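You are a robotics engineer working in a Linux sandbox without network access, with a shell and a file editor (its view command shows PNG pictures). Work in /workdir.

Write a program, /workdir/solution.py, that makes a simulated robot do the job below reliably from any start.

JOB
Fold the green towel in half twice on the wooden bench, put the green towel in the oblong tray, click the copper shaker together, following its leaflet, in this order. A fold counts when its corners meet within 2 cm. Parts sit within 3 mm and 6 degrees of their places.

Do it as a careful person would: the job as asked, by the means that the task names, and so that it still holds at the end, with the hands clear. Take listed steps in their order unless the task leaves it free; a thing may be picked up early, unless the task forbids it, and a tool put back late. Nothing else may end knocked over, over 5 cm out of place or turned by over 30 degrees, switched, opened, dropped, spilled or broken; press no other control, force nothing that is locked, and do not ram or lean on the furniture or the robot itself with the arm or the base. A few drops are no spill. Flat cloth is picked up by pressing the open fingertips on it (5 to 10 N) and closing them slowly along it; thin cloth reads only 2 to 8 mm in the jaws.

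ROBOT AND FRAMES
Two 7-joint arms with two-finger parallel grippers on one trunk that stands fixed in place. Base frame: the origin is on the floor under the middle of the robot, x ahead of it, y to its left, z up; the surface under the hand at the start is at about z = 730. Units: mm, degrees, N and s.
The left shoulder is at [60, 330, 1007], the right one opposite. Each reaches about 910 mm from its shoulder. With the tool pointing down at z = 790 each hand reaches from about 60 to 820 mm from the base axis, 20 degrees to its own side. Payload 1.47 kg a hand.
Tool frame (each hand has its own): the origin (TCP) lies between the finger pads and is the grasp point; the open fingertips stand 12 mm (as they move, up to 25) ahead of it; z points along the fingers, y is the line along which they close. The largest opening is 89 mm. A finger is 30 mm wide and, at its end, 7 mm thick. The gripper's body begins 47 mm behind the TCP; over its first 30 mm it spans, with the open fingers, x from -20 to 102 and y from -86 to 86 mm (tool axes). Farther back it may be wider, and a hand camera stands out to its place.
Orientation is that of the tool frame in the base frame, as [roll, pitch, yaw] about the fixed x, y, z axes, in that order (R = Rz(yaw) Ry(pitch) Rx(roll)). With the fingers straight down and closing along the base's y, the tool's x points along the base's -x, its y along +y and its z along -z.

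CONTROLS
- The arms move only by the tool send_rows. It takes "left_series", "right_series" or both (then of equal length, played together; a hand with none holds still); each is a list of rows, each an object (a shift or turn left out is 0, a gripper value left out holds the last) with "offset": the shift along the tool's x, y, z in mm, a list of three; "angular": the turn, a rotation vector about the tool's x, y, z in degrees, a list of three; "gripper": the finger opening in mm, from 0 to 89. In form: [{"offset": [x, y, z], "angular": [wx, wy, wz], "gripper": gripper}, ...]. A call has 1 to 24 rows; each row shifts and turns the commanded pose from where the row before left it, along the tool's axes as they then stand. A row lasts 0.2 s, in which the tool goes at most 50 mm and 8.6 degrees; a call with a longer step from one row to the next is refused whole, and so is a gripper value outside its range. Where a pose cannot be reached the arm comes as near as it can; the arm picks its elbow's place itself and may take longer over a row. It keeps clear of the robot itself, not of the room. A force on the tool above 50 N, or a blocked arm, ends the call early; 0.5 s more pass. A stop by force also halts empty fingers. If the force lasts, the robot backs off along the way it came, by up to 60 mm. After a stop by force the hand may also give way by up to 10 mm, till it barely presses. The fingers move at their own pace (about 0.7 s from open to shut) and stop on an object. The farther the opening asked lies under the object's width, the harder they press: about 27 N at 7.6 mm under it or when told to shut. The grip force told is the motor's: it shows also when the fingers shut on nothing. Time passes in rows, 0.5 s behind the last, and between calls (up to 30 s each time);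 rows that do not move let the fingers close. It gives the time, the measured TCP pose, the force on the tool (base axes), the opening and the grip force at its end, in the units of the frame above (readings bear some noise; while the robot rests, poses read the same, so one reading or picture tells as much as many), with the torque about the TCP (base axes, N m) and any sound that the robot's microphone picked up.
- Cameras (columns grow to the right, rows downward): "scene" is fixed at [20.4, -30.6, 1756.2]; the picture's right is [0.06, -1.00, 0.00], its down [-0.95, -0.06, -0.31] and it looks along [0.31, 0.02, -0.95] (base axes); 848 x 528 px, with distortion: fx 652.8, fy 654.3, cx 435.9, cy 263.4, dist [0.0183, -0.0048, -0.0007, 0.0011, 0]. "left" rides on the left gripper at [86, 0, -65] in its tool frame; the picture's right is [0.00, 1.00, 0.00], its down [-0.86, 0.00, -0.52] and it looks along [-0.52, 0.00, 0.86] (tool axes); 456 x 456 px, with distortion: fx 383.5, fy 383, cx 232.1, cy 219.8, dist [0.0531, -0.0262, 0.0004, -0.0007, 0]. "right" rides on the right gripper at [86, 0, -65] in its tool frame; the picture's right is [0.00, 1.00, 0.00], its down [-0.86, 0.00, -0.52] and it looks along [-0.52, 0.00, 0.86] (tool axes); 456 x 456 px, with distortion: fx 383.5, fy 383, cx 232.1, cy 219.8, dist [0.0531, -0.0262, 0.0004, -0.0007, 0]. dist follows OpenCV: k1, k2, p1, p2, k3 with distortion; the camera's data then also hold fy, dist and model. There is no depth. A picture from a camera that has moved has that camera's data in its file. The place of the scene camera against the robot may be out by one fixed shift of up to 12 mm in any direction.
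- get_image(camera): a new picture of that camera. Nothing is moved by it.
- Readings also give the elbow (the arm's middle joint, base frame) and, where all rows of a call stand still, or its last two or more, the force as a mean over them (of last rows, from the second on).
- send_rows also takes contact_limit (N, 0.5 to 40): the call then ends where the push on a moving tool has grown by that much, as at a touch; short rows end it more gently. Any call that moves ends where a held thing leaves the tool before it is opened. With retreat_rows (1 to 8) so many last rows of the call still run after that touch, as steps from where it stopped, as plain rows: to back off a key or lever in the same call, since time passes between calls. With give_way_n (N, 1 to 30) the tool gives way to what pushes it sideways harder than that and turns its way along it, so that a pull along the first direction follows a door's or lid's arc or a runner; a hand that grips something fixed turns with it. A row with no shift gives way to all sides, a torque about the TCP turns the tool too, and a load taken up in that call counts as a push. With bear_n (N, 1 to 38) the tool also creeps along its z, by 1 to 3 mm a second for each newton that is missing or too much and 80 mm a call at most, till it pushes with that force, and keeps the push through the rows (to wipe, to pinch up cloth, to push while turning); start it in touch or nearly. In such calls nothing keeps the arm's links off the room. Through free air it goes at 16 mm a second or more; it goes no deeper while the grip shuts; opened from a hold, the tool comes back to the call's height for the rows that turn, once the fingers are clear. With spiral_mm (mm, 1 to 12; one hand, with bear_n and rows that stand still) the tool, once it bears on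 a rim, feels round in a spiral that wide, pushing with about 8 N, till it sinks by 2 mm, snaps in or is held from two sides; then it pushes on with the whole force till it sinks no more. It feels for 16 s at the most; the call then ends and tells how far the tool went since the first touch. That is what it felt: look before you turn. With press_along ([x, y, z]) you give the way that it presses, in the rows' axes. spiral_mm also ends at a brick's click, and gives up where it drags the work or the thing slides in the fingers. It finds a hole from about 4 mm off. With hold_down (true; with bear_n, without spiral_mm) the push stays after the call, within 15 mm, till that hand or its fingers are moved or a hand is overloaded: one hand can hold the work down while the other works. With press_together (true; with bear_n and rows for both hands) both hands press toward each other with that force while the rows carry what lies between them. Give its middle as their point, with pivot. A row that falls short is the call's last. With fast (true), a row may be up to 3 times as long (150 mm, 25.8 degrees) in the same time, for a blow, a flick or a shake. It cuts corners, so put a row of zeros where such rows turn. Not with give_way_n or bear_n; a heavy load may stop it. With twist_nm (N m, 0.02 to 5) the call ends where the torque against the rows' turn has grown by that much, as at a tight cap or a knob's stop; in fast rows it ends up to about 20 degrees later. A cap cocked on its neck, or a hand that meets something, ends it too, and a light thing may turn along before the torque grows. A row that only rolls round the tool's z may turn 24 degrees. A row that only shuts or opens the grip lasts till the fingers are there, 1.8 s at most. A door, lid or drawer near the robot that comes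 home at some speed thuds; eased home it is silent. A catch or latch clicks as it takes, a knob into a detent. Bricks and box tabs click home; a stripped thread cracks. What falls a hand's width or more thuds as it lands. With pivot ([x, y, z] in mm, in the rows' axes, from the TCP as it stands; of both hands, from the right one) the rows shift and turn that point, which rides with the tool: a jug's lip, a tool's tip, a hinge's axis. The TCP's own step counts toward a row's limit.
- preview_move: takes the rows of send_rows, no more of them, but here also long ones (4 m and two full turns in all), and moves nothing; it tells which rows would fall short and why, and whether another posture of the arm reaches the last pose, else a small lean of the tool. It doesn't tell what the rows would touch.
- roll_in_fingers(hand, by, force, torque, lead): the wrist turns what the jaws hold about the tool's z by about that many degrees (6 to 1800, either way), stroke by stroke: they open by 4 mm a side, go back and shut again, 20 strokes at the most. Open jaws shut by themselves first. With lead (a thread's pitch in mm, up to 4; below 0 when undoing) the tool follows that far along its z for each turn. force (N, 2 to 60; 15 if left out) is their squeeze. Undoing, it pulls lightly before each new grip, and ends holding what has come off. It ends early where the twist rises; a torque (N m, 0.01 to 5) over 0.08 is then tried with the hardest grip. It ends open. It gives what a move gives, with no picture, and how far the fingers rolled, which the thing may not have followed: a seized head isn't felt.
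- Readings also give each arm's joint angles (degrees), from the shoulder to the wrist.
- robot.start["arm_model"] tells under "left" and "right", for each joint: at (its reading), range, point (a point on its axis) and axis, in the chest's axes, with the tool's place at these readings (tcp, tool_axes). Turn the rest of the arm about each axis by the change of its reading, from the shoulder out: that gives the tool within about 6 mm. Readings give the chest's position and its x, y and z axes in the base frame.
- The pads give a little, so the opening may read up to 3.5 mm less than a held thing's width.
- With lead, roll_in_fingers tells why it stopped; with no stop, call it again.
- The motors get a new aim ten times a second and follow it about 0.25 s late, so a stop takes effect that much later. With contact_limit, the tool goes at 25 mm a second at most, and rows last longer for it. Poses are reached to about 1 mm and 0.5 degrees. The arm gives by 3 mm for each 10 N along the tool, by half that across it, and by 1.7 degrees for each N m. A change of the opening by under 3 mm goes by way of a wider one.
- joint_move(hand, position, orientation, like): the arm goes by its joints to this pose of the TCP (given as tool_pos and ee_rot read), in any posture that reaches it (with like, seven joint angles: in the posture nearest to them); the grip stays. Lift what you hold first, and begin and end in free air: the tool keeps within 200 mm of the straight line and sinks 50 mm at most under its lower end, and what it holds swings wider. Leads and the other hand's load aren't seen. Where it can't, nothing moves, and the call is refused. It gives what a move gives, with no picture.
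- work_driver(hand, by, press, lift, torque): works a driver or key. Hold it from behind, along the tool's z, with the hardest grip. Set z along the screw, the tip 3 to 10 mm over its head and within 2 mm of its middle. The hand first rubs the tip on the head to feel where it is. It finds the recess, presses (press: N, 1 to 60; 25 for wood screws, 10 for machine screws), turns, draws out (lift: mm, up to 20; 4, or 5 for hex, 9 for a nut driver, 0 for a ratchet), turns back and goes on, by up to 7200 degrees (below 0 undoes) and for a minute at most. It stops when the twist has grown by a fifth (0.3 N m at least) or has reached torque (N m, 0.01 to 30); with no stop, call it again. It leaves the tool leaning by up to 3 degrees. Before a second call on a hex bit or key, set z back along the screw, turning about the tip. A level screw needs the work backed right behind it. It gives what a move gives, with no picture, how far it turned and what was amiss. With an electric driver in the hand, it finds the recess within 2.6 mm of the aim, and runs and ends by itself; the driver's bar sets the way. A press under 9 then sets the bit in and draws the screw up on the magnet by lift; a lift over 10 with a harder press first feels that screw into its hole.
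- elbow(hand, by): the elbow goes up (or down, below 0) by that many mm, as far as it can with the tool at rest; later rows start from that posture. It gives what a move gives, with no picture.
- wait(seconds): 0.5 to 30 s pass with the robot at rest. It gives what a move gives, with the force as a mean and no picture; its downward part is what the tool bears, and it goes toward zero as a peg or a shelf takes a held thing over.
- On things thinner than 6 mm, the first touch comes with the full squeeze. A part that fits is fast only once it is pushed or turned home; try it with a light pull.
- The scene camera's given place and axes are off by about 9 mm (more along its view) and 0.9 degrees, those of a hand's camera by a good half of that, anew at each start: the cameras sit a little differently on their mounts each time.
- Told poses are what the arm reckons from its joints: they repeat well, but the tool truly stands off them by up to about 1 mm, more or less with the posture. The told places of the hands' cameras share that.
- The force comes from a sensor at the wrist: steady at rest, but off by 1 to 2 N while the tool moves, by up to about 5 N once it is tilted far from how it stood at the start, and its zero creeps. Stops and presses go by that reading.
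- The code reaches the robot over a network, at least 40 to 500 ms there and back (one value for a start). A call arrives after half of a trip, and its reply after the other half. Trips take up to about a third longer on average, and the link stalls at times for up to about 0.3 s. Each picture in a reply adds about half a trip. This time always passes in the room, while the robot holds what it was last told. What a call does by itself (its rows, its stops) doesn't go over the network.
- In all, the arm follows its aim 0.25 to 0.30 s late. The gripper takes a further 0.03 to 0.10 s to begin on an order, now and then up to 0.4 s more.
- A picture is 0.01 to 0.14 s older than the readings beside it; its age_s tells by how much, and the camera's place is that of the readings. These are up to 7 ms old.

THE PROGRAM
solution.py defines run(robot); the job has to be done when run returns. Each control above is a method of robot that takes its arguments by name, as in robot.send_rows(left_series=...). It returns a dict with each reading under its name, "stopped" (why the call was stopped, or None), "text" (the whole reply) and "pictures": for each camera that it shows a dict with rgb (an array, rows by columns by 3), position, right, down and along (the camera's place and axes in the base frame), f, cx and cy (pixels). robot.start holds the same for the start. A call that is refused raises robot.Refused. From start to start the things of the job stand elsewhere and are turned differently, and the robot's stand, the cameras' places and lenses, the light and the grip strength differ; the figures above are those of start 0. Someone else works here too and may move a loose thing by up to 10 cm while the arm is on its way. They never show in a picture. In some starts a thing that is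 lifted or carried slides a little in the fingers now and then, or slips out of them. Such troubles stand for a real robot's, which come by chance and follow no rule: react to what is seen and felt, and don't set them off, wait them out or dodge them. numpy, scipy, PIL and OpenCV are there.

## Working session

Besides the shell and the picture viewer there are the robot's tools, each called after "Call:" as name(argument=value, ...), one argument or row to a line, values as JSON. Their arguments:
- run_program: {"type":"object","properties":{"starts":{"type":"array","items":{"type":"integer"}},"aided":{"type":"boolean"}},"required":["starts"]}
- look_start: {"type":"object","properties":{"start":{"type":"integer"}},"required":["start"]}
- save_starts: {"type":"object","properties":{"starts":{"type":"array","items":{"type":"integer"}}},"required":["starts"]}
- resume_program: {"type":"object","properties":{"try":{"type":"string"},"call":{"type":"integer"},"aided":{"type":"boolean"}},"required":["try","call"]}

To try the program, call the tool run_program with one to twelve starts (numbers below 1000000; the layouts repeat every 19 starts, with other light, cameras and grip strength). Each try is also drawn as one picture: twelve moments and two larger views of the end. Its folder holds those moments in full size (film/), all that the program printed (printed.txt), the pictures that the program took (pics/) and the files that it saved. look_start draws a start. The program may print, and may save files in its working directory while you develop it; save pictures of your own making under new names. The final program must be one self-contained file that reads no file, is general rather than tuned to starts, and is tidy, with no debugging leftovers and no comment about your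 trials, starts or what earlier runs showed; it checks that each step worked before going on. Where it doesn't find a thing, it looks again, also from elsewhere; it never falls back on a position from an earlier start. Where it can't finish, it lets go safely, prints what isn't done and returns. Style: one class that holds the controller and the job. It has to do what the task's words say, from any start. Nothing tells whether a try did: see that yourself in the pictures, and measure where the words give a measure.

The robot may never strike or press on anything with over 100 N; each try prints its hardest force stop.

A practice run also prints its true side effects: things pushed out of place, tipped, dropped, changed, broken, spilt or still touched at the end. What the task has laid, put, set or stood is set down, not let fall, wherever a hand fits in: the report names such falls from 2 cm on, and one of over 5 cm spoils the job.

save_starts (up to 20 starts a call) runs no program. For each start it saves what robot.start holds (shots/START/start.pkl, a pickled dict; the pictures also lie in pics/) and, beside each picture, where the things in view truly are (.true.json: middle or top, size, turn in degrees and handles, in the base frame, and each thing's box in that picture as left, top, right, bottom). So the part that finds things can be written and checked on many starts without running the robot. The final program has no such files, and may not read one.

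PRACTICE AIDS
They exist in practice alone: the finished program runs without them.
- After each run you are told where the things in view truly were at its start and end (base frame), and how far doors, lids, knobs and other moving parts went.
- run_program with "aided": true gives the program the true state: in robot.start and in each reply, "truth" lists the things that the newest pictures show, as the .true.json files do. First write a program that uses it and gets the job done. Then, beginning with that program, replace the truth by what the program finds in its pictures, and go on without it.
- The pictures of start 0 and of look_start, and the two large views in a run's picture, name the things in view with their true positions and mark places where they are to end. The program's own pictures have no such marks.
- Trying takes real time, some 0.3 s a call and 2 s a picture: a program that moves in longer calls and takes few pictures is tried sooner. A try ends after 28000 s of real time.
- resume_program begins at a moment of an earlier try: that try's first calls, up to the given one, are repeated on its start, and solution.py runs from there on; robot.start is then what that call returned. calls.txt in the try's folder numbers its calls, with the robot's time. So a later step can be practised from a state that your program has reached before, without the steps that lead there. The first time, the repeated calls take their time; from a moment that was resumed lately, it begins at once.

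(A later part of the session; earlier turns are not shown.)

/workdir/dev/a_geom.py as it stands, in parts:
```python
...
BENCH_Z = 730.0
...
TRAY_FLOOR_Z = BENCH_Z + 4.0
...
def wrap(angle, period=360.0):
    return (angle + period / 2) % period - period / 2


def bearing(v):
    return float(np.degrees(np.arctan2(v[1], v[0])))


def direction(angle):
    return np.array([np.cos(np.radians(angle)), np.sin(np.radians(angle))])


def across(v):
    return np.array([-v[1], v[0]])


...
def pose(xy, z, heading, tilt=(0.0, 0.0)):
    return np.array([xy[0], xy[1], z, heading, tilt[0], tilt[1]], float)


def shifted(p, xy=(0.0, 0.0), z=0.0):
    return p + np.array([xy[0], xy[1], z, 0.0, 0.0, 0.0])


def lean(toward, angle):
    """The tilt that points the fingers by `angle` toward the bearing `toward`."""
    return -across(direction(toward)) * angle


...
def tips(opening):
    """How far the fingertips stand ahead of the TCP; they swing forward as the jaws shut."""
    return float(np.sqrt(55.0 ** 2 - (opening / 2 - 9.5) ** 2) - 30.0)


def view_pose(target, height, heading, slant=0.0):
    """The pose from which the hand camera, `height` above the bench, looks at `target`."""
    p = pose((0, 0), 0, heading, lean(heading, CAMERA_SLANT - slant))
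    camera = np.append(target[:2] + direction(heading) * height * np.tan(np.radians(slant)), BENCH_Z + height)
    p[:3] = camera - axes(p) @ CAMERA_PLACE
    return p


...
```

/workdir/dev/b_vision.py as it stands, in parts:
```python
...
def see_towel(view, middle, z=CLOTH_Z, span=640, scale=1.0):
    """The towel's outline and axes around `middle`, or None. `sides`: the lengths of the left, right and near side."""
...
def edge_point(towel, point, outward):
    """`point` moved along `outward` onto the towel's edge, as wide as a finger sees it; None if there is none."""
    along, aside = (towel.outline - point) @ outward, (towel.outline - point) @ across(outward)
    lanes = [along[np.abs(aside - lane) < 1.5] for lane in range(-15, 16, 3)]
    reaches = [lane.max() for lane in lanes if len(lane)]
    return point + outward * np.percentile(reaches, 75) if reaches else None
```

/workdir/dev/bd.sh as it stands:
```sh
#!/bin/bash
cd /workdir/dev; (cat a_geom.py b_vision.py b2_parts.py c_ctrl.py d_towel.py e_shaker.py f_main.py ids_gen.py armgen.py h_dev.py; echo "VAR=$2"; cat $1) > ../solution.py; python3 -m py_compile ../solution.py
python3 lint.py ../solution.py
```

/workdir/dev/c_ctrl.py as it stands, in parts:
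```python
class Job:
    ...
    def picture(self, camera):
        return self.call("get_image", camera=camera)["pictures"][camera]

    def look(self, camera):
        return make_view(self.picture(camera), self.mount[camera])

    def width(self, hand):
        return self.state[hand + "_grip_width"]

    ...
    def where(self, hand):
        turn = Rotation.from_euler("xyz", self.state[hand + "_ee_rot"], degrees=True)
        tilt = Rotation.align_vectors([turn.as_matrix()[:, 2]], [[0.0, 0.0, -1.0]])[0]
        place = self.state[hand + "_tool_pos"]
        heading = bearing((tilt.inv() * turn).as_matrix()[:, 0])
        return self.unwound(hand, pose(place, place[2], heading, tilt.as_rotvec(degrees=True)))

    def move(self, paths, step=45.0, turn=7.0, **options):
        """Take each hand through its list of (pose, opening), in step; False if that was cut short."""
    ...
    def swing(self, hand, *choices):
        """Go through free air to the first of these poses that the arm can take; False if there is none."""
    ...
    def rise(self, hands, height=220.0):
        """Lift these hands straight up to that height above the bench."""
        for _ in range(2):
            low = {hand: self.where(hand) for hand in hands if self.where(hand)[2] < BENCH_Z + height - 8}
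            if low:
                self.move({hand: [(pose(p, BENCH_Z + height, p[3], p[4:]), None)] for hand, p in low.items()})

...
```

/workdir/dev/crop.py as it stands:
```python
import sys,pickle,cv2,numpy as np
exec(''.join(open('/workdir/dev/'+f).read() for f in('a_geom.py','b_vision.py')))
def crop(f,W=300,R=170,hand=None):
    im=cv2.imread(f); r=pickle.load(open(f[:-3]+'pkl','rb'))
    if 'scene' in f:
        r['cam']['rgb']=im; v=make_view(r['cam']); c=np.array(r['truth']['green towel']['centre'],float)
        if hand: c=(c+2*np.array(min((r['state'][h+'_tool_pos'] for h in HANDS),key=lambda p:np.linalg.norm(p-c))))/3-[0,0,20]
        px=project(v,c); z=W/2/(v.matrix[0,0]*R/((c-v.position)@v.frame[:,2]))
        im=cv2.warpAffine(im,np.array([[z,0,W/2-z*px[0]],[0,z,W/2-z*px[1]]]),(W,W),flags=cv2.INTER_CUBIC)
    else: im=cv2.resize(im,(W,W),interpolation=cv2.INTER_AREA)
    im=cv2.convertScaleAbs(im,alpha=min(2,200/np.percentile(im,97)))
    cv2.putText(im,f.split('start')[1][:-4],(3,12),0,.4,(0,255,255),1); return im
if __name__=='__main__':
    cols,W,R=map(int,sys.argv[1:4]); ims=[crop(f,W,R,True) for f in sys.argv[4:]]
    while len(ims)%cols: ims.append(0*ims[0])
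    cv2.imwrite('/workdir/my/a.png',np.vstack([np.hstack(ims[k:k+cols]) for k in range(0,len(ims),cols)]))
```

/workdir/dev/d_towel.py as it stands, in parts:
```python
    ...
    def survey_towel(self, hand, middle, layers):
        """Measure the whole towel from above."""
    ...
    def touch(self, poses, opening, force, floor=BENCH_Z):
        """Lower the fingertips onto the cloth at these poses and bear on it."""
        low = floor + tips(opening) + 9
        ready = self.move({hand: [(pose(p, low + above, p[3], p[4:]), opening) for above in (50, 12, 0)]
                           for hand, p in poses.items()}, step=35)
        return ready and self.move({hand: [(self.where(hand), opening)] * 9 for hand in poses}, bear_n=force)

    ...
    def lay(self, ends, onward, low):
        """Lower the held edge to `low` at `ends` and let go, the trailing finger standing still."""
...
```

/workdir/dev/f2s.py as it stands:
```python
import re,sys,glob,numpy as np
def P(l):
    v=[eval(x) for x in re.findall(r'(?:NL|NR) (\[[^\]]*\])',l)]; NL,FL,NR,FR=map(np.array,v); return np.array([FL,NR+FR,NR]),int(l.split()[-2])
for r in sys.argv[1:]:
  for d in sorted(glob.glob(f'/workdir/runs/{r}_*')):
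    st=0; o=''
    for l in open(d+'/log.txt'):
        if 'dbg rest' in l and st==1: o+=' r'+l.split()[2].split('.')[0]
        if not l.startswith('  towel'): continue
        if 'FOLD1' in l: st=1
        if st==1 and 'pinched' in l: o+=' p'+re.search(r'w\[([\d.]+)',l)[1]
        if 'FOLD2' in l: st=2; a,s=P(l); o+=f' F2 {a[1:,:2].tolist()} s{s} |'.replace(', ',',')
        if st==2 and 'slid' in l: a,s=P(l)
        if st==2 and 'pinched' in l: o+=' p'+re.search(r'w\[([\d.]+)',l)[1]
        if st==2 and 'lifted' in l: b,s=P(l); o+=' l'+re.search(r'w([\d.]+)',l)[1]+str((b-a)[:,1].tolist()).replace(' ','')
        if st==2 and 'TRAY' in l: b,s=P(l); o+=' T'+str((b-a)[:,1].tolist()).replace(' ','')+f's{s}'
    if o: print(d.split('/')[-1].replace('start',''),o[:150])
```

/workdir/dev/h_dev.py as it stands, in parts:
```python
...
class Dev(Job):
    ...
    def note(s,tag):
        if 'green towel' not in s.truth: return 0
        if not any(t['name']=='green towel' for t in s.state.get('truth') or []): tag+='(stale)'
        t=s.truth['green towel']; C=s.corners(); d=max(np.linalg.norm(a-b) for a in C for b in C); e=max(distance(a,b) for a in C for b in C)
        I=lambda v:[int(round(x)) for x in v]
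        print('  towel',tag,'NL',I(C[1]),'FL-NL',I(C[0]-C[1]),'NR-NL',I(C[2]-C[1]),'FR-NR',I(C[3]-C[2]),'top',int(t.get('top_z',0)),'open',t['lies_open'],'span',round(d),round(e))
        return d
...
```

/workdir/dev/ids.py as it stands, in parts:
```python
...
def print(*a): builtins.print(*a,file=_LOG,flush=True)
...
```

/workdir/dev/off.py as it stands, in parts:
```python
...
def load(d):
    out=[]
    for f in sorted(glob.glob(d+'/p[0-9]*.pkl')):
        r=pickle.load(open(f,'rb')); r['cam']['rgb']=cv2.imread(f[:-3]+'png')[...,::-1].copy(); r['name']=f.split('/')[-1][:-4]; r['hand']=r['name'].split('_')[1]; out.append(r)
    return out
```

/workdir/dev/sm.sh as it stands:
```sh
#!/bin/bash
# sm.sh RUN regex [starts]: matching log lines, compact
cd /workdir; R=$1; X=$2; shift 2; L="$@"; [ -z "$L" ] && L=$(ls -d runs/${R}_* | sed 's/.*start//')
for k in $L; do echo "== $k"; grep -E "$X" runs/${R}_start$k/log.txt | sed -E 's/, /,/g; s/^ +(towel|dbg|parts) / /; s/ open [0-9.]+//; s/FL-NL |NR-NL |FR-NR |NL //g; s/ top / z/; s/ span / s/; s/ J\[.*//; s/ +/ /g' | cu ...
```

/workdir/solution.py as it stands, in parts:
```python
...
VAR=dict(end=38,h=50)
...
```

```bash
cd /workdir/dev; cat > g9.py <<'E'
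def run(robot):
    s=Dev(robot); s.V=VAR
    s.picture('left')
    t=np.array([500.,20.])
    for h,hd,sl in((190,-70,48),(170,-130,52),(190,10,-45)):
        print(s.swing('right',view_pose(t,h,hd,sl))); s.picture('right'); s.rise(['right'],260)
E
./bd.sh g9.py "dict()"; python3 mock.py 13 035
```

```text
mock calls 10
```

Call:
resume_program(
  try="035_start13",
  call=99,
  aided=true,
)

```text
start 13: the program ran to its end; ended at 210 s after 10 calls; force stops 0; side effects: sk towel is still touched; picture: runs/040_start13/film.png
truly, at the start (base frame, mm): green towel middle [610.0, -12.0, 731.0], its own corners [[770.0, 201.0, 731.0], [470.0, 207.0, 731.0], [457.0, -215.0, 731.0], [757.0, -221.0, 732.0]], 100% lying open; wooden bench top [699.0, -301.0, 730.0], turned 90.0 degrees; tray top [557.0, 325.0, 734.0], turned -92.0 degrees; shaker boot middle [616.0, -306.0, 739.0], turned -133.0 degrees; shaker tin middle [642.0, -427.0, 774.0], turned -113.0 degrees; strainer middle [518.0, -366.0, 737.0], turned -82.0 degrees; shaker dome middle [738.0, -314.0, 751.0], turned 172.0 degrees; shaker cap middle [448.0, -403.0, 739.0], turned 95.0 degrees; blue box inner wall middle [578.0, -501.0, 731.0], turned to 0.0 degrees (shut 90.0, open 0.0); blue box right front ear middle [463.0, -554.0, 731.0], turned to -0.0 degrees (shut 90.0, open 0.0); blue box wall top middle [578.0, -528.0, 731.0], turned to -0.0 degrees (shut 90.0, open 0.0); blue box front wall middle [578.0, -555.0, 731.0], turned to -0.0 degrees (shut 90.0, open 0.0); blue box right side middle [463.0, -666.0, 731.0], turned to 0.0 degrees (shut 90.0, open 0.0)
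truly, at the end (base frame, mm): green towel middle [551.0, 19.0, 754.0], its own corners [[452.0, -52.0, 735.0], [453.0, -50.0, 731.0], [457.0, -35.0, 736.0], [453.0, -36.0, 734.0]], 21% lying open; wooden bench top [699.0, -301.0, 730.0], turned 90.0 degrees; tray top [557.0, 325.0, 734.0], turned -92.0 degrees; shaker boot middle [616.0, -306.0, 739.0], turned -133.0 degrees; shaker tin middle [642.0, -427.0, 774.0], turned -113.0 degrees; strainer middle [518.0, -366.0, 737.0], turned -82.0 degrees; shaker dome middle [738.0, -314.0, 751.0], turned 172.0 degrees; shaker cap middle [448.0, -403.0, 739.0], turned 95.0 degrees; oblong tray middle [557.0, 325.0, 740.0], turned -92.0 degrees; shaker leaflet middle [902.0, -220.0, 863.0], turned -90.0 degrees
truly, parts that move: blue box inner wall turns from 90 (shut) to 0 (open) degrees: 0 at the start, 0 to 0 on the way, 0 at the end; blue box right front ear turns from 90 (shut) to 0 (open) degrees: -0 at the start, -0 to -0 on the way, -0 at the end; blue box wall top turns from 90 (shut) to 0 (open) degrees: -0 at the start, -0 to -0 on the way, -0 at the end; blue box front wall turns from 90 (shut) to 0 (open) degrees: -0 at the start, -0 to -0 on the way, -0 at the end; blue box right side turns from 90 (shut) to 0 (open) degrees: 0 at the start, 0 to 0 on the way, 0 at the end
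```

```bash
cd /workdir; python3 dev/crop.py 4 440 170 runs/040_start13/p00*.png
```

```text
(no output)
```

View /workdir/my/a.png

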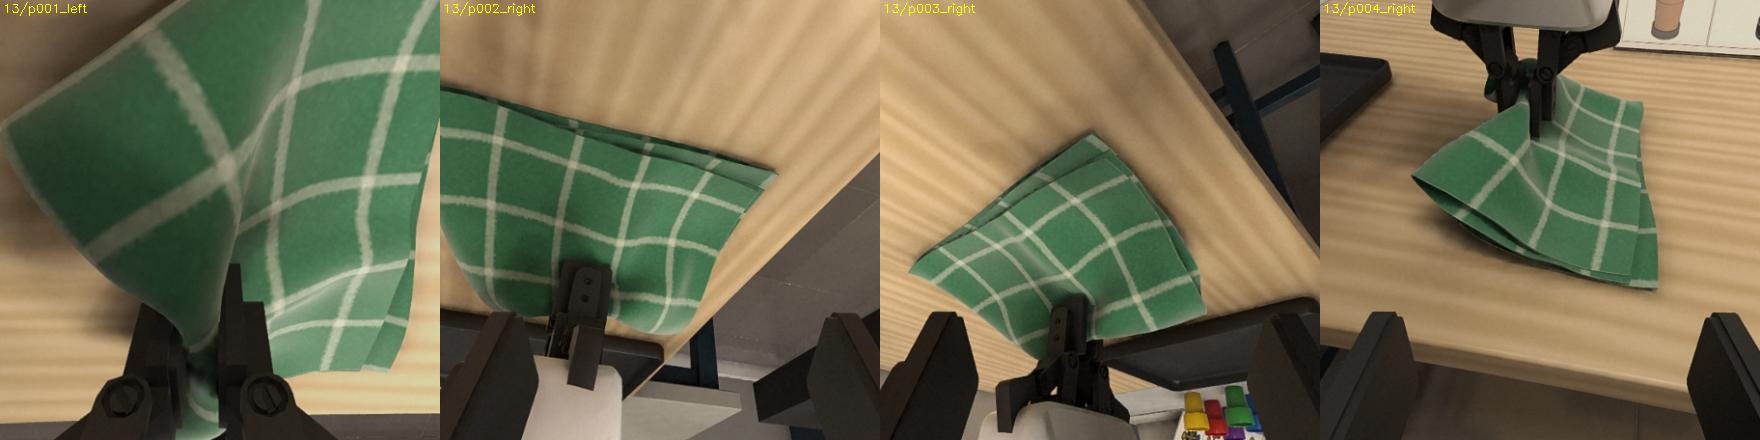

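```bash
cd /workdir/dev
cat f4.py | head -8; sed -n 1,57p f3.py | cut -c1-220; ls -d ../runs/02[4-7]_* | tr '\n' ' '
```

```text
def run(robot):
    s=Dev(robot)
    for i in range(10):
        s.call('wait',seconds=0.5); s.note(f"t{s.state['time_s']}")
        if i in(0,9): s.look('left'); s.look('right'); s.look('scene')
def near_corner(s,h,guess,way):
    t=see_towel(s.look(h),guess,span=200)
    if t is None: return guess
    o=t.outline[np.linalg.norm(t.outline-guess,axis=1)<40]
    return o[np.argmax(o@way)] if len(o) else guess
def run(robot):
    s=Dev(robot); k=s.k
    V=dict(D1=38,in1=55,r1=-4,H1=70,p1=1,tS=3,D2=40,in2=65,r2=-5,H2=95,p2=1,C=[(30,-10),(40,12),(24,-10)])
    V.update(VAR.get(k,{})); print(k,VAR.get(k))
    s.rise(HANDS,330); s.park('right'); s.park('left')
    c=see_towel(s.look('scene'),(550,0),span=1400,scale=3.0); T=c.middle
    s.calibrate('left',T); s.park('left'); s.calibrate('right',T)
    c=see_towel(s.look('right'),T); s.note('flat'); T0=c.middle
    E={h:edge_point(c,corner(c,1,l)-l*c.left*V['in1'],c.ahead) for h,l in SIDE.items()}
    HD={h:bearing(-l*c.left) for h,l in SIDE.items()}
    for h in ('right','left'): s.swing(h,pose(E[h]-c.ahead*70,980,HD[h]))
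    s.pinch({h:(E[h],c.ahead,HD[h]) for h in HANDS},V['D1']); s.note(f"pinched1 w{s.width('left')},{s.width('right')}")
    off={h:-l*c.left*V['in1']+c.ahead*(V['D1']+V['r1']+(corner(c,1,l)-E[h])@c.ahead)+c.left*5 for h,l in SIDE.items()}
    N={h:corner(c,-1,l) for h,l in SIDE.items()}
    s.turn_over({h:N[h]+off[h]+c.ahead*18 for h in HANDS},V['H1'],30,V['p1']); s.note('over')
    N={h:near_corner(s,h,N[h],l*c.left-c.ahead) for h,l in SIDE.items()}; C=s.corners()
    print('  towel errs',(N['left']-C[1,:2]).round(),(N['right']-C[2,:2]).round())
    s.lay({h:N[h]+off[h] for h in HANDS},-c.ahead,44,BENCH_Z+8)
    s.spread({h:(N[h]-l*c.left*(V['in1']-15)+c.ahead*2,-c.ahead,HD[h]) for h,l in SIDE.items()},80,tilt=V['tS']); s.note('FOLD1')
    s.rise(HANDS); T=c.middle-c.ahead*75
    h='left'; s.park('right'); c=s.survey_towel(h,T,z=733)
    n=-c.left; hd=bearing(c.ahead)
    e=edge_point(c,corner(c,-1,-1)+c.ahead*V['in2'],n)
    s.swing(h,pose(e-n*20,930,hd))
    s.pinch({h:(e,n,hd)},V['D2'],8,0.5); s.note(f'pinched2 w{s.width(h)}')
    K=corner(c,-1,1); off=c.ahead*(V['in2']+2)+n*(V['D2']+V['r2']+(corner(c,-1,-1)-e)@n)
    s.turn_over({h:K+off+n*20},V['H2'],40,V['p2']); s.note('over')
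    K=near_corner(s,h,K,c.left-c.ahead); print('  towel errs',(K-s.corners()[1,:2]).round())
    s.lay({h:K+off},-n,44,BENCH_Z+14); s.look(h)
    for lane in (V['in2'],25,125):
        s.spread({h:(K+c.ahead*lane+n*6,-n,hd)},84,BENCH_Z+5,V['tS']); d=s.note('FOLD2' if lane==125 else 'spread')
    T=T+c.left*105
    c=s.survey_towel(h,T,300,736)
    s.view_from_above(h,T+[60,200],480)
    tr=s.truth['tray']; M=np.array(tr['top'][:2]); a=direction(wrap(tr['yaw']+90,180)); u=across(a)
    s.swing('right',view_pose(M-a*60,200,-90,68.0),view_pose(M-a*60,200,s.azimuth('right',M)+180,70.0))
    n=-c.left; floor=BENCH_Z
    for D,s0 in V['C']:
        e=edge_point(c,c.middle,n); L=(e-edge_point(c,e,-n))@n-D; hd=bearing(n)+90
        s.swing(h,pose(e-n*40,900,hd))
        s.pinch({h:(e,n,hd)},D,8,3); s.note(f"pinched3 D{D} s{s0} L{L:.0f} w{s.width(h)}")
        w=s.where(h); z0=TRAY_FLOOR_Z+tips(0)+4
        s.move({h:[(pose(w[:2]-n*L*x,z0+L*y+z,hd),0) for x,y,z in((0,.2,0),(.15,.6,0),(.4,.9,0),(.55,1,50))]},step=15); s.note(f'hang w{s.width(h)}')
        rim=M-a*131; hd=bearing(a)+90
        s.move({h:[(pose(rim+a*(s0-25),z0+L+50,hd),0)]},step=15,turn=5); s.note(f'turned w{s.width(h)}'); s.look('right')
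        P=[(s0-25,L+25),(s0-15,L+6),(s0+20,L-2)]+[(s0+(20-s0)*x+L*x,L*(1-x**1.5)**(1/1.5)) for x in (.3,.45,.6,.75,.87,.96)]
        s.move({h:[(pose(rim+a*x,z0+z,hd),0) for x,z in P[:5]]},step=10); s.note('mid'); s.look('right')
        s.move({h:[(pose(rim+a*x,z0+z,hd),0) for x,z in P[5:]]},step=10)
        s.lay({h:rim+a*(L+26)},a,36,TRAY_FLOOR_Z+9); d=s.note('TRAY')
        c=s.survey_towel(h,M,300,740); n=c.ahead; floor=TRAY_FLOOR_Z
        if d>70: break
    print('  towel tray',s.truth['tray']['top'],M)
../runs/024_start0 ../runs/024_start16 ../runs/024_start2 ../runs/024_start4 ../runs/024_start5 ../runs/024_start6 ../runs/024_start7 ../runs/024_start9 ../runs/025_start0 ../runs/025_start14 ../runs/025_start15 ../runs/025_start2 ../runs/025_start4 ../runs/025_start9 ../runs/026_start15 ../runs/027_start0 ../runs/027_start14 ../runs/027_start16 ../runs/027_start2 ../runs/027_start4 ../runs/027_start5 ../runs/027_start7 ../runs/027_start9 
```

```bash
cd /workdir/dev; for d in ../runs/026_*; do echo "== $d $(head -1 $d/log.txt | cut -c1-150)"; awk '/FOLD2/{on=1} on' $d/log.txt | grep -E '^ *(towel|[A-Za-z])' | sed -E 's/, /,/g; s/^ +(towel|dbg|parts) / /; s/ open [0-9.]+//; s/FL-NL |NR-NL |FR-NR |NL //g; s/ top / z/; s/ span / s/' | cut -c1-95 | head -9; done | head -70
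```

```text
== ../runs/026_start15 #1 [run<<module>] wait t=60.5 
```

```bash
cd /workdir/dev; F(){ sed -E 's/, /,/g; s/^ +(towel|dbg|parts) / /; s/ open [0-9.]+//; s/FL-NL |NR-NL |FR-NR |NL //g; s/ top / z/; s/ span / s/' | cut -c1-90; }; for d in ../runs/024_* ../runs/025_*; do echo "== $d $(head -1 $d/log.txt | cut -c1-80)"; awk '/FOLD2/{on=1} on' $d/log.txt | grep -E '^ *towel' | F | head -5; done | head -84; sed -n 30,56p f2.py | cut -c1-200
```

```text
== ../runs/024_start0 0 {}
 FOLD2 [259,237,731] [2,-1,2] [-2,-12,6] [7,9,0] z757 s14 12
 ROT [446,-22,731] [-3,0,2] [1,13,6] [-6,-10,0] z756 s14 14
 pinched3 w7.6 [449,-24,731] [-2,1,2] [1,13,6] [-6,-10,0] z773 s14 13
 rim w5.6 [451,163,731] [-3,1,2] [-1,18,7] [-4,-11,0] z814 s19 18
 down [449,279,742] [1,7,-2] [3,26,-1] [-4,-10,1] z783 s26 26
== ../runs/024_start16 16 {'T': 'A', 'in2': 50, 'H2': 80, 'lift': 60}
 FOLD2 [356,350,731] [4,1,2] [-5,-18,10] [7,6,-2] z754 s22 21
 ROT [444,91,731] [-1,4,2] [19,-4,10] [-7,6,-2] z754 s23 22
 pinched3 w7.2 [443,101,731] [-1,2,3] [18,-11,8] [-6,8,-1] z776 s24 23
 rim w6.4 [439,308,731] [-2,8,1] [16,-4,4] [-6,7,0] z826 s22 22
 down [448,368,735] [-5,15,1] [11,9,11] [-4,5,-3] z785 s20 17
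== ../runs/024_start2 2 {'T': 'A', 'lift': 60, 'in2': 60}
 FOLD2 [357,256,731] [5,0,2] [-5,-17,9] [6,4,-1] z753 s21 20
 ROT [375,7,731] [0,5,2] [18,-5,9] [-4,5,-1] z753 s22 21
 pinched3 w8.8 [371,23,731] [1,3,1] [17,-13,8] [-4,7,0] z773 s24 23
 rim w8.4 [380,228,731] [-3,11,1] [13,-3,3] [-3,6,2] z823 s21 21
 down [391,286,735] [-5,18,0] [12,9,10] [-3,5,-1] z781 s22 19
== ../runs/024_start4 4 {'tS': 4, 'H2': 70, 'H1': 60}
 FOLD2 [304,251,731] [4,3,1] [-3,-15,9] [4,5,-3] z755 s21 19
 ROT [477,-39,731] [-3,-3,1] [4,15,8] [-4,-5,-2] z754 s21 19
 pinched3 w8.5 [475,-45,731] [-4,-3,1] [5,15,8] [-4,-5,-2] z770 s21 20
 rim w7.5 [501,149,731] [-3,-4,1] [2,15,8] [-3,-5,-2] z815 s21 20
 down [508,263,735] [1,7,1] [6,29,7] [-3,-8,-2] z781 s30 30
== ../runs/024_start5 5 {'T': 'A', 'tS': 0, 'p2': 0.65, 'H2': 145, 'lift': 70}
 FOLD2 [364,262,731] [7,-1,1] [2,-2,21] [2,-3,-5] z756 s21 7
 ROT [406,0,731] [-1,5,1] [7,2,7] [2,2,-3] z756 s11 10
 pinched3 w7.1 [414,-12,731] [-2,6,1] [11,0,8] [-1,3,-2] z779 s16 14
 rim w4.4 [406,207,731] [-1,15,2] [11,13,4] [0,2,-1] z838 s19 19
 down [412,266,740] [2,17,-3] [15,20,3] [-1,0,-2] z788 s25 25
== ../runs/024_start6 6 {'in2': 60, 'in1': 45, 'D3': 56}
 FOLD2 [276,241,731] [6,4,3] [-2,-4,13] [-3,-1,-4] z763 s15 14
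 ROT [449,-33,731] [-6,-4,3] [2,5,13] [3,0,-4] z754 s16 14
 pinched3 w10.1 [451,-39,731] [-6,-4,3] [2,5,13] [4,0,-4] z772 s16 15
 rim w8.6 [459,150,731] [-5,-4,3] [1,9,12] [4,-3,-3] z809 s17 14
 down [466,278,735] [-5,-4,6] [3,14,10] [2,-4,0] z778 s20 20
== ../runs/024_start7 7 {'T': 'A', 'tS': 4, 'D2': 38, 'in1': 45, 'lift': 50, 'D3': 56}
 FOLD2 [383,352,731] [7,3,1] [0,-9,8] [4,3,-3] z756 s16 14
 ROT [362,102,731] [-3,6,1] [10,1,8] [-4,4,-3] z756 s16 14
 pinched3 w8.8 [368,102,731] [-3,5,1] [10,-4,7] [-4,4,-2] z785 s17 16
 rim w4.0 [366,311,731] [-4,9,1] [8,0,5] [-2,6,-2] z825 s16 15
 down [371,386,735] [-3,16,1] [9,12,7] [-3,4,-3] z795 s18 17
== ../runs/024_start9 9 {'D2': 52, 'D1': 44, 'lift': 40}
 FOLD2 [391,298,731] [15,8,1] [-7,-12,5] [0,4,-1] z754 s30 30
 ROT [625,15,731] [-15,-9,1] [6,14,5] [0,-4,-1] z753 s31 31
 pinched3 w11.2 [632,14,731] [-15,-9,1] [7,14,5] [-1,-4,-1] z774 s32 32
 rim w10.8 [644,196,731] [-14,-11,1] [4,16,6] [-1,-4,0] z803 s33 32
 down [645,325,735] [-12,-6,1] [4,21,5] [0,-6,-1] z785 s32 31
== ../runs/025_start0 0 {}
 FOLD2 [260,243,731] [2,3,2] [-6,1,7] [1,5,-5] z753 s10 8
 pinched3 D30 s-10 L187 w6.4 [258,245,731] [2,3,2] [-6,-1,7] [1,6,-5] z777 s10 9
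 hang w2.8 [242,182,787] [-8,23,10] [52,51,23] [-48,-41,-16] z993 s76 73
 turned w2.8 [198,292,786] [-26,-10,11] [-57,53,26] [43,-50,-17] z995 s82 78
 mid [230,285,737] [-2,-13,8] [4,-1,14] [-9,8,-7] z911 s20 20
== ../runs/025_start14 14 {'C': [(50, -10), (30, -25), (36, -25)]}
 FOLD2 [313,301,731] [1,1,1] [0,3,7] [4,11,-5] z765 s15 15
 pinched3 D50 s-10 L170 w4.3 [316,303,731] [2,1,1] [0,3,7] [4,12,-5] z766 s16 16
 hang w4.0 [299,208,779] [-1,18,5] [14,41,18] [8,-13,-19] z988 s47 43
 turned w3.7 [358,339,783] [-27,-2,3] [-38,14,17] [14,9,-18] z990 s44 40
 mid [347,336,734] [-8,-1,8] [-2,19,14] [-10,9,-11] z905 s31 30
== ../runs/025_start15 15 {'C': [(34, -25), (20, -10), (40, -10)]}
 FOLD2 [464,264,731] [12,5,0] [-29,-24,27] [64,47,0] z764 s79 79
 pinched3 D34 s-25 L154 w6.1 [460,267,731] [15,4,0] [-28,-24,26] [67,44,1] z772 s80 80
 hang w2.7 [448,208,775] [-31,31,49] [-57,51,11] [101,-26,-33] z976 s109 104
 turned w2.7 [431,335,776] [-27,-41,49] [-33,-74,6] [13,102,-31] z976 s107 103
 mid [441,335,731] [37,-49,20] [-32,-66,0] [-5,112,1] z891 s122 120
== ../runs/025_start2 2 {'C': [(40, -10), (30, 12), (50, -10)]}
 FOLD2 [355,247,731] [2,3,3] [-3,0,7] [3,4,-2] z765 s8 6
 pinched3 D40 s-10 L174 w8.8 [351,244,731] [3,3,3] [-2,0,7] [2,4,-2] z767 s7 6
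 hang w8.0 [380,159,754] [4,18,-6] [-38,44,40] [38,-18,-33] z978 s71 58
 turned w3.2 [354,306,764] [-20,4,-7] [-50,-14,34] [29,31,-32] z984 s62 52
 mid [362,306,731] [-37,5,0] [-11,-22,14] [-24,41,-12] z897 s49 48
== ../runs/025_start4 4 {'C': [(24, 12), (34, -10), (34, 12)]}
 FOLD2 [306,245,731] [2,4,1] [-4,3,7] [0,6,-6] z759 s10 10
 pinched3 D24 s12 L195 w6.8 [306,244,731] [2,4,1] [-5,3,7] [0,6,-6] z775 s10 10
 hang w2.3 [285,158,787] [5,34,0] [13,49,21] [16,-27,-24] z995 s55 51
 turned w2.3 [303,294,788] [-34,1,-3] [-65,18,20] [38,13,-25] z997 s70 67
 mid [342,287,735] [-32,6,0] [-16,6,2] [-17,26,0] z907 s46 46
== ../runs/025_start9 9 {'C': [(34, 12), (45, -10), (28, -10)]}
 FOLD2 [389,304,731] [0,2,2] [-4,-7,5] [-2,5,-1] z760 s10 10
 pinched3 D34 s12 L178 w7.1 [389,305,731] [0,2,2] [-4,-7,5] [-2,5,-1] z761 s10 10
 hang w3.6 [375,205,767] [6,26,-6] [21,33,19] [-1,-10,-17] z979 s43 39
 turned w3.2 [453,365,769] [-28,-11,-4] [-41,-5,21] [3,9,-18] z984 s46 41
 mid [450,366,735] [-36,-23,12] [-17,-18,23] [-18,9,1] z894 s44 43
    s.pinch({h:(e,n,hd)},V['D2'],8,0.5); s.note(f'pinched2 w{s.width(h)}')
    K=corner(c,-1,1); off=c.ahead*V['in2']+n*(V['D2']+V['r2']+(corner(c,-1,-1)-e)@n)
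    s.turn_over({h:K+off+n*20},V['H2'],40,V['p2']); s.note('over')
    K=near_corner(s,h,K,c.left-c.ahead); print('  towel errs',(K-s.corners()[1,:2]).round())
    s.lay({h:K+off},-n,44,BENCH_Z+14); s.look(h)
    for lane in (V['in2'],25,125):
        s.spread({h:(K+c.ahead*lane+n*6,-n,hd)},84,BENCH_Z+5,V['tS']); d=s.note('FOLD2' if lane==125 else 'spread')
    T=T+c.left*105
    c=s.survey_towel(h,T,300,736)
    s.view_from_above(h,T+[60,200],480)
    tr=s.truth['tray']; M=np.array(tr['top'][:2]); a=direction(wrap(tr['yaw']+90,180)); u=across(a)
    turn=(180 if V['T']=='B' else 90)+bearing(a)-bearing(c.ahead)
    G=M-u*290; out=s.azimuth(h,(G+c.middle)/2)
    s.slide(h,pose(c.middle,0,out-turn/2),pose(G,0,out+turn/2)); s.note('ROT')
    c=s.survey_towel(h,G,300,736); D=V['D3']; n=c.left
    e=edge_point(c,c.middle,n); L=c.size[1]-D
    s.swing(h,pose(e-n*40,900,bearing(c.ahead)))
    s.pinch({h:(e,n,bearing(c.ahead))},D,10,2); s.note(f"pinched3 w{s.width(h)}")
    end=M+u*((L-89) if V['T']=='B' else (L-c.size[1]/2)); w=s.where(h); z=BENCH_Z+tips(0)+V['lift']
    s.move({h:[(pose(w,z,bearing(a)),0),(pose(M-u*75,z,bearing(a)),0)]},step=10); s.note(f'rim w{s.width(h)}'); s.look('scene')
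    s.move({h:[(pose(end-u*50,z,bearing(a)),0)]},step=10)
    s.lay({h:end},u,44,TRAY_FLOOR_Z+8)
    s.spread({h:(end+u*(40 if V['T']=='B' else 52),u,bearing(a))},84,TRAY_FLOOR_Z+5,V['tS']); s.note('TRAY')
    c=s.survey_towel(h,M,300,740); print('  towel tray',s.truth['tray']['top'],M,s.truth['tray']['yaw'],tr['yaw'])
    if V['T']=='B':
        out=s.azimuth(h,M); s.slide(h,pose(c.middle,0,out-45),pose(M,0,out+45)); s.note('ROT2')
        c=s.survey_towel(h,M,300,740); print('  towel tray',s.truth['tray']['top'],s.truth['tray']['yaw'])
```

```bash
cd /workdir/dev; grep -E 'PIC.*survey' ../runs/035_start7/log.txt | tail -2; cat > g9.py <<'E'
def run(robot):
    s=Dev(robot); s.V=VAR; s.mount['left']=np.array(VAR['ml'])
    towel=see_towel(s.look('left'),np.array(s.truth['green towel']['centre'][:2]),736.)
    point=edge_point(towel,towel.middle,towel.left); hd=bearing(towel.ahead); out=towel.left
    s.swing('left',pose(point-40*out,BENCH_Z+170,hd))
    print(s.swing('right',view_pose(point-40*out+[30,0],95,15,-62),view_pose(point-40*out+[30,0],130,25,-52),view_pose(point-40*out,190,10,-45)))
    depth,force,tilt=66,10.,2.; opening=depth+6; back=depth-opening/2-tips(opening)*np.sin(np.radians(tilt))
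    s.touch({'left':pose(point-out*back,0,hd,lean(bearing(-out),tilt))},opening,force)
    for a,b in((72,56),(56,42),(42,30),(30,20),(20,0)):
        s.move({'left':[(shifted(s.where('left'),out*(w-a)/2,0.8*(tips(max(w,19))-tips(max(a,19)))),w) for w in list(np.linspace(a,b,4)[1:])+[b]*(b==0)*2]},bear_n=force)
        s.picture('right'); s.picture('left'); s.note(f"w{s.width('left')}")
    s.move({'left':[(pose(s.where('left'),BENCH_Z+50+tips(0),hd),0)]},step=10); s.picture('right'); s.picture('left'); s.note(f"w{s.width('left')}")
E
cat > ml.py <<'E'
import sys,glob,pickle
print(pickle.load(open(sorted(glob.glob(f'/workdir/runs/{sys.argv[1]}/p*_left.pkl'))[-1],'rb'))['mount'].round(3).tolist())
E
./bd.sh g9.py "dict(ml=$(python3 ml.py 035_start12))"; grep -E 'PIC.*survey' ../runs/035_start12/log.txt | tail -2
```

```text
#94 PIC p022_left view_from_above<survey_towel
#107 PIC p023_left view_from_above<survey_towel
#111 PIC p024_left view_from_above<survey_towel
#124 PIC p025_left view_from_above<survey_towel
```

Call:
resume_program(
  try="035_start12",
  call=111,
  aided=true,
)

```text
start 12: the program ran to its end; ended at 293 s after 25 calls; force stops 1, the hardest at 50 N; side effects: sk towel is still touched; picture: runs/041_start12/film.png
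truly, at the start (base frame, mm): green towel middle [628.0, -33.0, 731.0], its own corners [[782.0, 183.0, 731.0], [483.0, 182.0, 731.0], [481.0, -240.0, 731.0], [780.0, -237.0, 737.0]], 100% lying open; wooden bench top [699.0, -301.0, 730.0], turned 90.0 degrees; shaker boot middle [593.0, -330.0, 739.0], turned -48.0 degrees; shaker tin middle [471.0, -272.0, 774.0], turned -22.0 degrees; strainer middle [492.0, -374.0, 737.0], turned 16.0 degrees; shaker dome middle [708.0, -354.0, 751.0], turned 151.0 degrees; shaker cap middle [629.0, -421.0, 739.0], turned -102.0 degrees; blue box right front ear middle [463.0, -554.0, 731.0], turned to -0.0 degrees (shut 90.0, open 0.0); blue box inner wall middle [578.0, -501.0, 731.0], turned to 0.0 degrees (shut 90.0, open 0.0); blue box wall top middle [578.0, -528.0, 731.0], turned to -0.0 degrees (shut 90.0, open 0.0); blue box front wall middle [578.0, -555.0, 731.0], turned to -0.0 degrees (shut 90.0, open 0.0); oblong tray middle [627.0, 312.0, 740.0], turned -92.0 degrees
truly, at the end (base frame, mm): green towel middle [620.0, 13.0, 758.0], its own corners [[517.0, -43.0, 732.0], [515.0, -36.0, 731.0], [523.0, -41.0, 737.0], [517.0, -41.0, 735.0]], 19% lying open; wooden bench top [699.0, -301.0, 730.0], turned 90.0 degrees; tray top [627.0, 312.0, 734.0], turned -92.0 degrees; shaker boot middle [593.0, -330.0, 739.0], turned -48.0 degrees; shaker tin middle [471.0, -272.0, 774.0], turned -22.0 degrees; strainer middle [492.0, -374.0, 737.0], turned 16.0 degrees; shaker dome middle [708.0, -354.0, 751.0], turned 151.0 degrees; shaker cap middle [629.0, -421.0, 739.0], turned -102.0 degrees; oblong tray middle [627.0, 312.0, 740.0], turned -92.0 degrees; shaker leaflet middle [875.0, -204.0, 863.0], turned -87.0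 degrees
truly, parts that move: blue box right front ear turns from 90 (shut) to 0 (open) degrees: -0 at the start, -0 to -0 on the way, -0 at the end; blue box inner wall turns from 90 (shut) to 0 (open) degrees: 0 at the start, 0 to 0 on the way, 0 at the end; blue box wall top turns from 90 (shut) to 0 (open) degrees: -0 at the start, -0 to -0 on the way, -0 at the end; blue box front wall turns from 90 (shut) to 0 (open) degrees: -0 at the start, -0 to -0 on the way, -0 at the end; blue box left front ear turns from 90 (shut) to 0 (open) degrees: -0 at the start, -0 to -0 on the way, -0 at the end; blue box left side turns from 90 (shut) to 0 (open) degrees: 0 at the start, 0 to 0 on the way, 0 at the end
```

```bash
cd /workdir; W=100 dev/sm.sh 041 '  towel|!!|B t'; python3 dev/crop.py 6 300 170 runs/041_start12/p*_right.png $(ls runs/041_start12/p*_left.png | tail -6)
```

```text
== 12
 !! stops so far: 1,the hardest at 50 N / stopped in row 15 (right hand): the force on the tool pass
 !! stops so far: 1,the hardest at 50 N
 !! stops so far: 1,the hardest at 50 N
#6 [touch<run] B t=275.4 l [617.8,66.9,749.4] [0,-2,0] F[-3.0,0.2,9.4] w73.1 g3.6
 !! stops so far: 1,the hardest at 50 N
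#7 [run<<module>] B t=277.4 l [620.3,58.5,752.9] [-1,-2,0] F[1.1,-0.4,8.3] w56.8 g1.6
 !! stops so far: 1,the hardest at 50 N
 w56.8 [516,-41,731] [2,-6,1] [8,-3,8] [-6,-1,-3] z763 s12 9
#10 [run<<module>] B t=280.1 l [620.5,54.5,755.4] [0,-2,0] F[0.2,2.3,9.7] w41.2 g2.8
 !! stops so far: 1,the hardest at 50 N
 w41.2 [516,-36,731] [3,-7,1] [9,-3,7] [-6,-1,-2] z768 s12 9
#13 [run<<module>] B t=282.8 l [620.7,48.8,755.7] [0,-2,0] F[0.0,2.7,10.5] w30.4 g2.1
 !! stops so far: 1,the hardest at 50 N
 w30.4 [517,-36,731] [2,-6,1] [9,-3,7] [-6,0,-3] z769 s12 9
#16 [run<<module>] B t=285.6 l [620.4,43.4,756.0] [0,-2,-1] F[0.0,2.9,10.5] w20.5 g2.7
 !! stops so far: 1,the hardest at 50 N
 w20.5 [518,-35,731] [2,-7,1] [8,-3,7] [-6,-1,-3] z771 s11 9
#19 [run<<module>] B t=288.7 l [620.7,32.5,758.0] [0,-2,-1] F[-0.2,2.2,9.8] w6.4 g21.4
 !! stops so far: 1,the hardest at 50 N
 w6.4 [515,-43,731] [1,-7,1] [9,-5,8] [-7,0,-4] z773 s13 10
 !! stops so far: 1,the hardest at 50 N
 w6.0 [515,-36,731] [2,-7,1] [8,-5,5] [-6,0,-1] z811 s11 9
```

View /workdir/my/a.png

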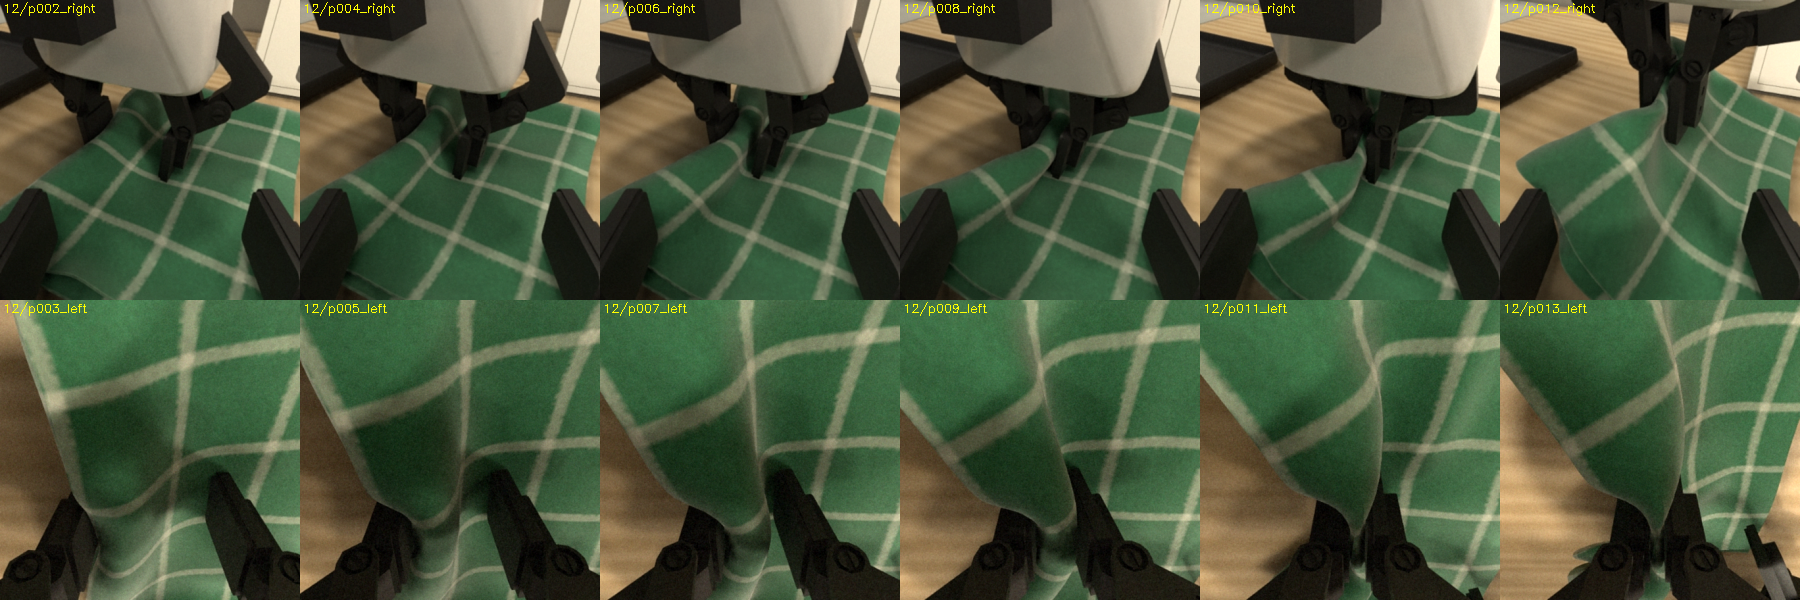

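```bash
cd /workdir/dev; sed -i "/print(s.swing('right'/d; s/s.picture('right'); //g" g9.py; ./bd.sh g9.py "dict(ml=$(python3 ml.py 035_start13))"
```

```text
(no output)
```

Call:
resume_program(
  try="035_start13",
  call=94,
  aided=true,
)

```text
start 13: the program ran to its end; ended at 198 s after 16 calls; force stops 0; side effects: sk towel is still touched; picture: runs/042_start13/film.png
truly, at the start (base frame, mm): green towel middle [610.0, -12.0, 731.0], its own corners [[770.0, 201.0, 731.0], [470.0, 207.0, 731.0], [457.0, -215.0, 731.0], [757.0, -221.0, 732.0]], 100% lying open; wooden bench top [699.0, -301.0, 730.0], turned 90.0 degrees; tray top [557.0, 325.0, 734.0], turned -92.0 degrees; shaker boot middle [616.0, -306.0, 739.0], turned -133.0 degrees; shaker tin middle [642.0, -427.0, 774.0], turned -113.0 degrees; strainer middle [518.0, -366.0, 737.0], turned -82.0 degrees; shaker dome middle [738.0, -314.0, 751.0], turned 172.0 degrees; shaker cap middle [448.0, -403.0, 739.0], turned 95.0 degrees; blue box inner wall middle [578.0, -501.0, 731.0], turned to 0.0 degrees (shut 90.0, open 0.0); blue box right front ear middle [463.0, -554.0, 731.0], turned to -0.0 degrees (shut 90.0, open 0.0); blue box wall top middle [578.0, -528.0, 731.0], turned to -0.0 degrees (shut 90.0, open 0.0); blue box front wall middle [578.0, -555.0, 731.0], turned to -0.0 degrees (shut 90.0, open 0.0); blue box right side middle [463.0, -666.0, 731.0], turned to 0.0 degrees (shut 90.0, open 0.0)
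truly, at the end (base frame, mm): green towel middle [553.0, 19.0, 755.0], its own corners [[451.0, -41.0, 733.0], [452.0, -37.0, 731.0], [457.0, -34.0, 736.0], [453.0, -32.0, 734.0]], 20% lying open; wooden bench top [699.0, -301.0, 730.0], turned 90.0 degrees; tray top [557.0, 325.0, 734.0], turned -92.0 degrees; shaker boot middle [616.0, -306.0, 739.0], turned -133.0 degrees; shaker tin middle [642.0, -427.0, 774.0], turned -113.0 degrees; strainer middle [518.0, -366.0, 737.0], turned -82.0 degrees; shaker dome middle [738.0, -314.0, 751.0], turned 172.0 degrees; shaker cap middle [448.0, -403.0, 739.0], turned 95.0 degrees; oblong tray middle [557.0, 325.0, 740.0], turned -92.0 degrees; blue box right front ear middle [463.0, -554.0, 731.0], turned to -0.0 degrees (shut 90.0, open 0.0); blue box right side middle [463.0, -666.0, 731.0], turned to 0.0 degrees (shut 90.0, open 0.0); blue box inner wall middle [578.0, -501.0, 731.0], turned to 0.0 degrees (shut 90.0, open 0.0); blue box wall top middle [578.0, -528.0, 731.0], turned to -0.0 degrees (shut 90.0, open 0.0); blue box front wall middle [578.0, -555.0, 731.0], turned to -0.0 degrees (shut 90.0, open 0.0); shaker leaflet middle [902.0, -220.0, 863.0], turned -90.0 degrees
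truly, parts that move: blue box inner wall turns from 90 (shut) to 0 (open) degrees: 0 at the start, 0 to 0 on the way, 0 at the end; blue box right front ear turns from 90 (shut) to 0 (open) degrees: -0 at the start, -0 to -0 on the way, -0 at the end; blue box wall top turns from 90 (shut) to 0 (open) degrees: -0 at the start, -0 to -0 on the way, -0 at the end; blue box front wall turns from 90 (shut) to 0 (open) degrees: -0 at the start, -0 to -0 on the way, -0 at the end; blue box right side turns from 90 (shut) to 0 (open) degrees: 0 at the start, 0 to 0 on the way, 0 at the end; blue box left front ear turns from 90 (shut) to 0 (open) degrees: -0 at the start, -0 to -0 on the way, -0 at the end
```

```bash
cd /workdir; W=100 dev/sm.sh 042 '  towel|!!|B t'; python3 dev/crop.py 6 300 170 $(ls runs/042_start13/p*_left.png | tail -6)
```

```text
== 13
#4 [touch<run] B t=189.3 l [551.4,80.6,749.5] [2,-2,0] F[-3.5,1.4,9.5] w73.2 g3.8
#5 [run<<module>] B t=190.5 l [553.3,74.6,753.3] [2,-2,0] F[-1.4,3.3,9.9] w57.2 g3.1
 w57.2 [452,-35,731] [0,-3,2] [4,3,7] [-4,0,-4] z761 s9 7
#7 [run<<module>] B t=191.8 l [554.3,67.5,755.1] [2,-2,0] F[0.4,3.7,9.8] w44.0 g3.7
 w44.0 [452,-33,731] [0,-3,2] [4,3,7] [-4,0,-4] z764 s9 7
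#9 [run<<module>] B t=193.1 l [554.1,60.9,756.1] [2,-2,-1] F[-0.6,2.3,10.6] w31.5 g2.2
 w31.5 [452,-30,731] [0,-3,2] [3,2,7] [-3,0,-4] z767 s8 6
#11 [run<<module>] B t=194.3 l [555.0,55.6,757.2] [2,-2,0] F[-0.6,3.0,11.4] w22.0 g3.2
 w22.0 [451,-27,731] [0,-4,2] [4,-1,7] [-3,2,-4] z768 s8 5
#13 [run<<module>] B t=196.0 l [555.1,45.3,758.3] [2,-2,-1] F[-0.1,2.7,10.5] w10.5 g24.3
 w10.5 [449,-31,731] [-1,-5,2] [4,-4,6] [-3,2,-3] z769 s8 6
 w10.0 [452,-37,731] [-1,-4,2] [5,3,5] [-4,2,-2] z808 s10 9
```

View /workdir/my/a.png

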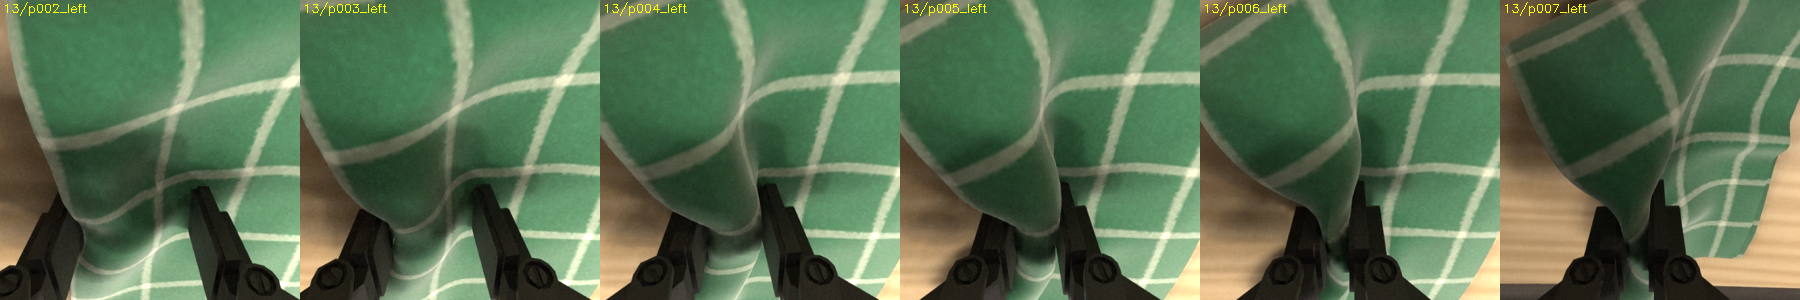

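```bash
cd /workdir/dev; cat > g10.py <<'E'
def run(robot):
    s=Dev(robot); s.V=VAR
    tr=s.truth.get('tray') or dict(top=[557,325],yaw=-92); a=direction(wrap(tr['yaw']+90,180))
    tray=SimpleNamespace(middle=np.array(tr['top'][:2],float),ahead=a,left=across(a))
    a=s.where('left'); end=tray.middle+VAR['end']*tray.left
    b=pose(end-30*tray.left,BENCH_Z+VAR['h']+tips(0),a[3]); a[2]=b[2]
    for p in np.linspace(a,b,6)[2:]:
        s.move({'left':[(p,0.0)]},step=VAR.get('step',10)); s.note(f"drag {p[1]:.0f} w{s.width('left')}")
    s.lay({'left':end},tray.left,TRAY_FLOOR_Z+9)
    s.survey_towel('left',end-30*tray.left,4)
E
./bd.sh g10.py "dict(end=28,h=50)"; tail -2 ../runs/042_start13/calls.txt
```

```text
109 197.7 s send_rows
110 197.8 s get_image
```

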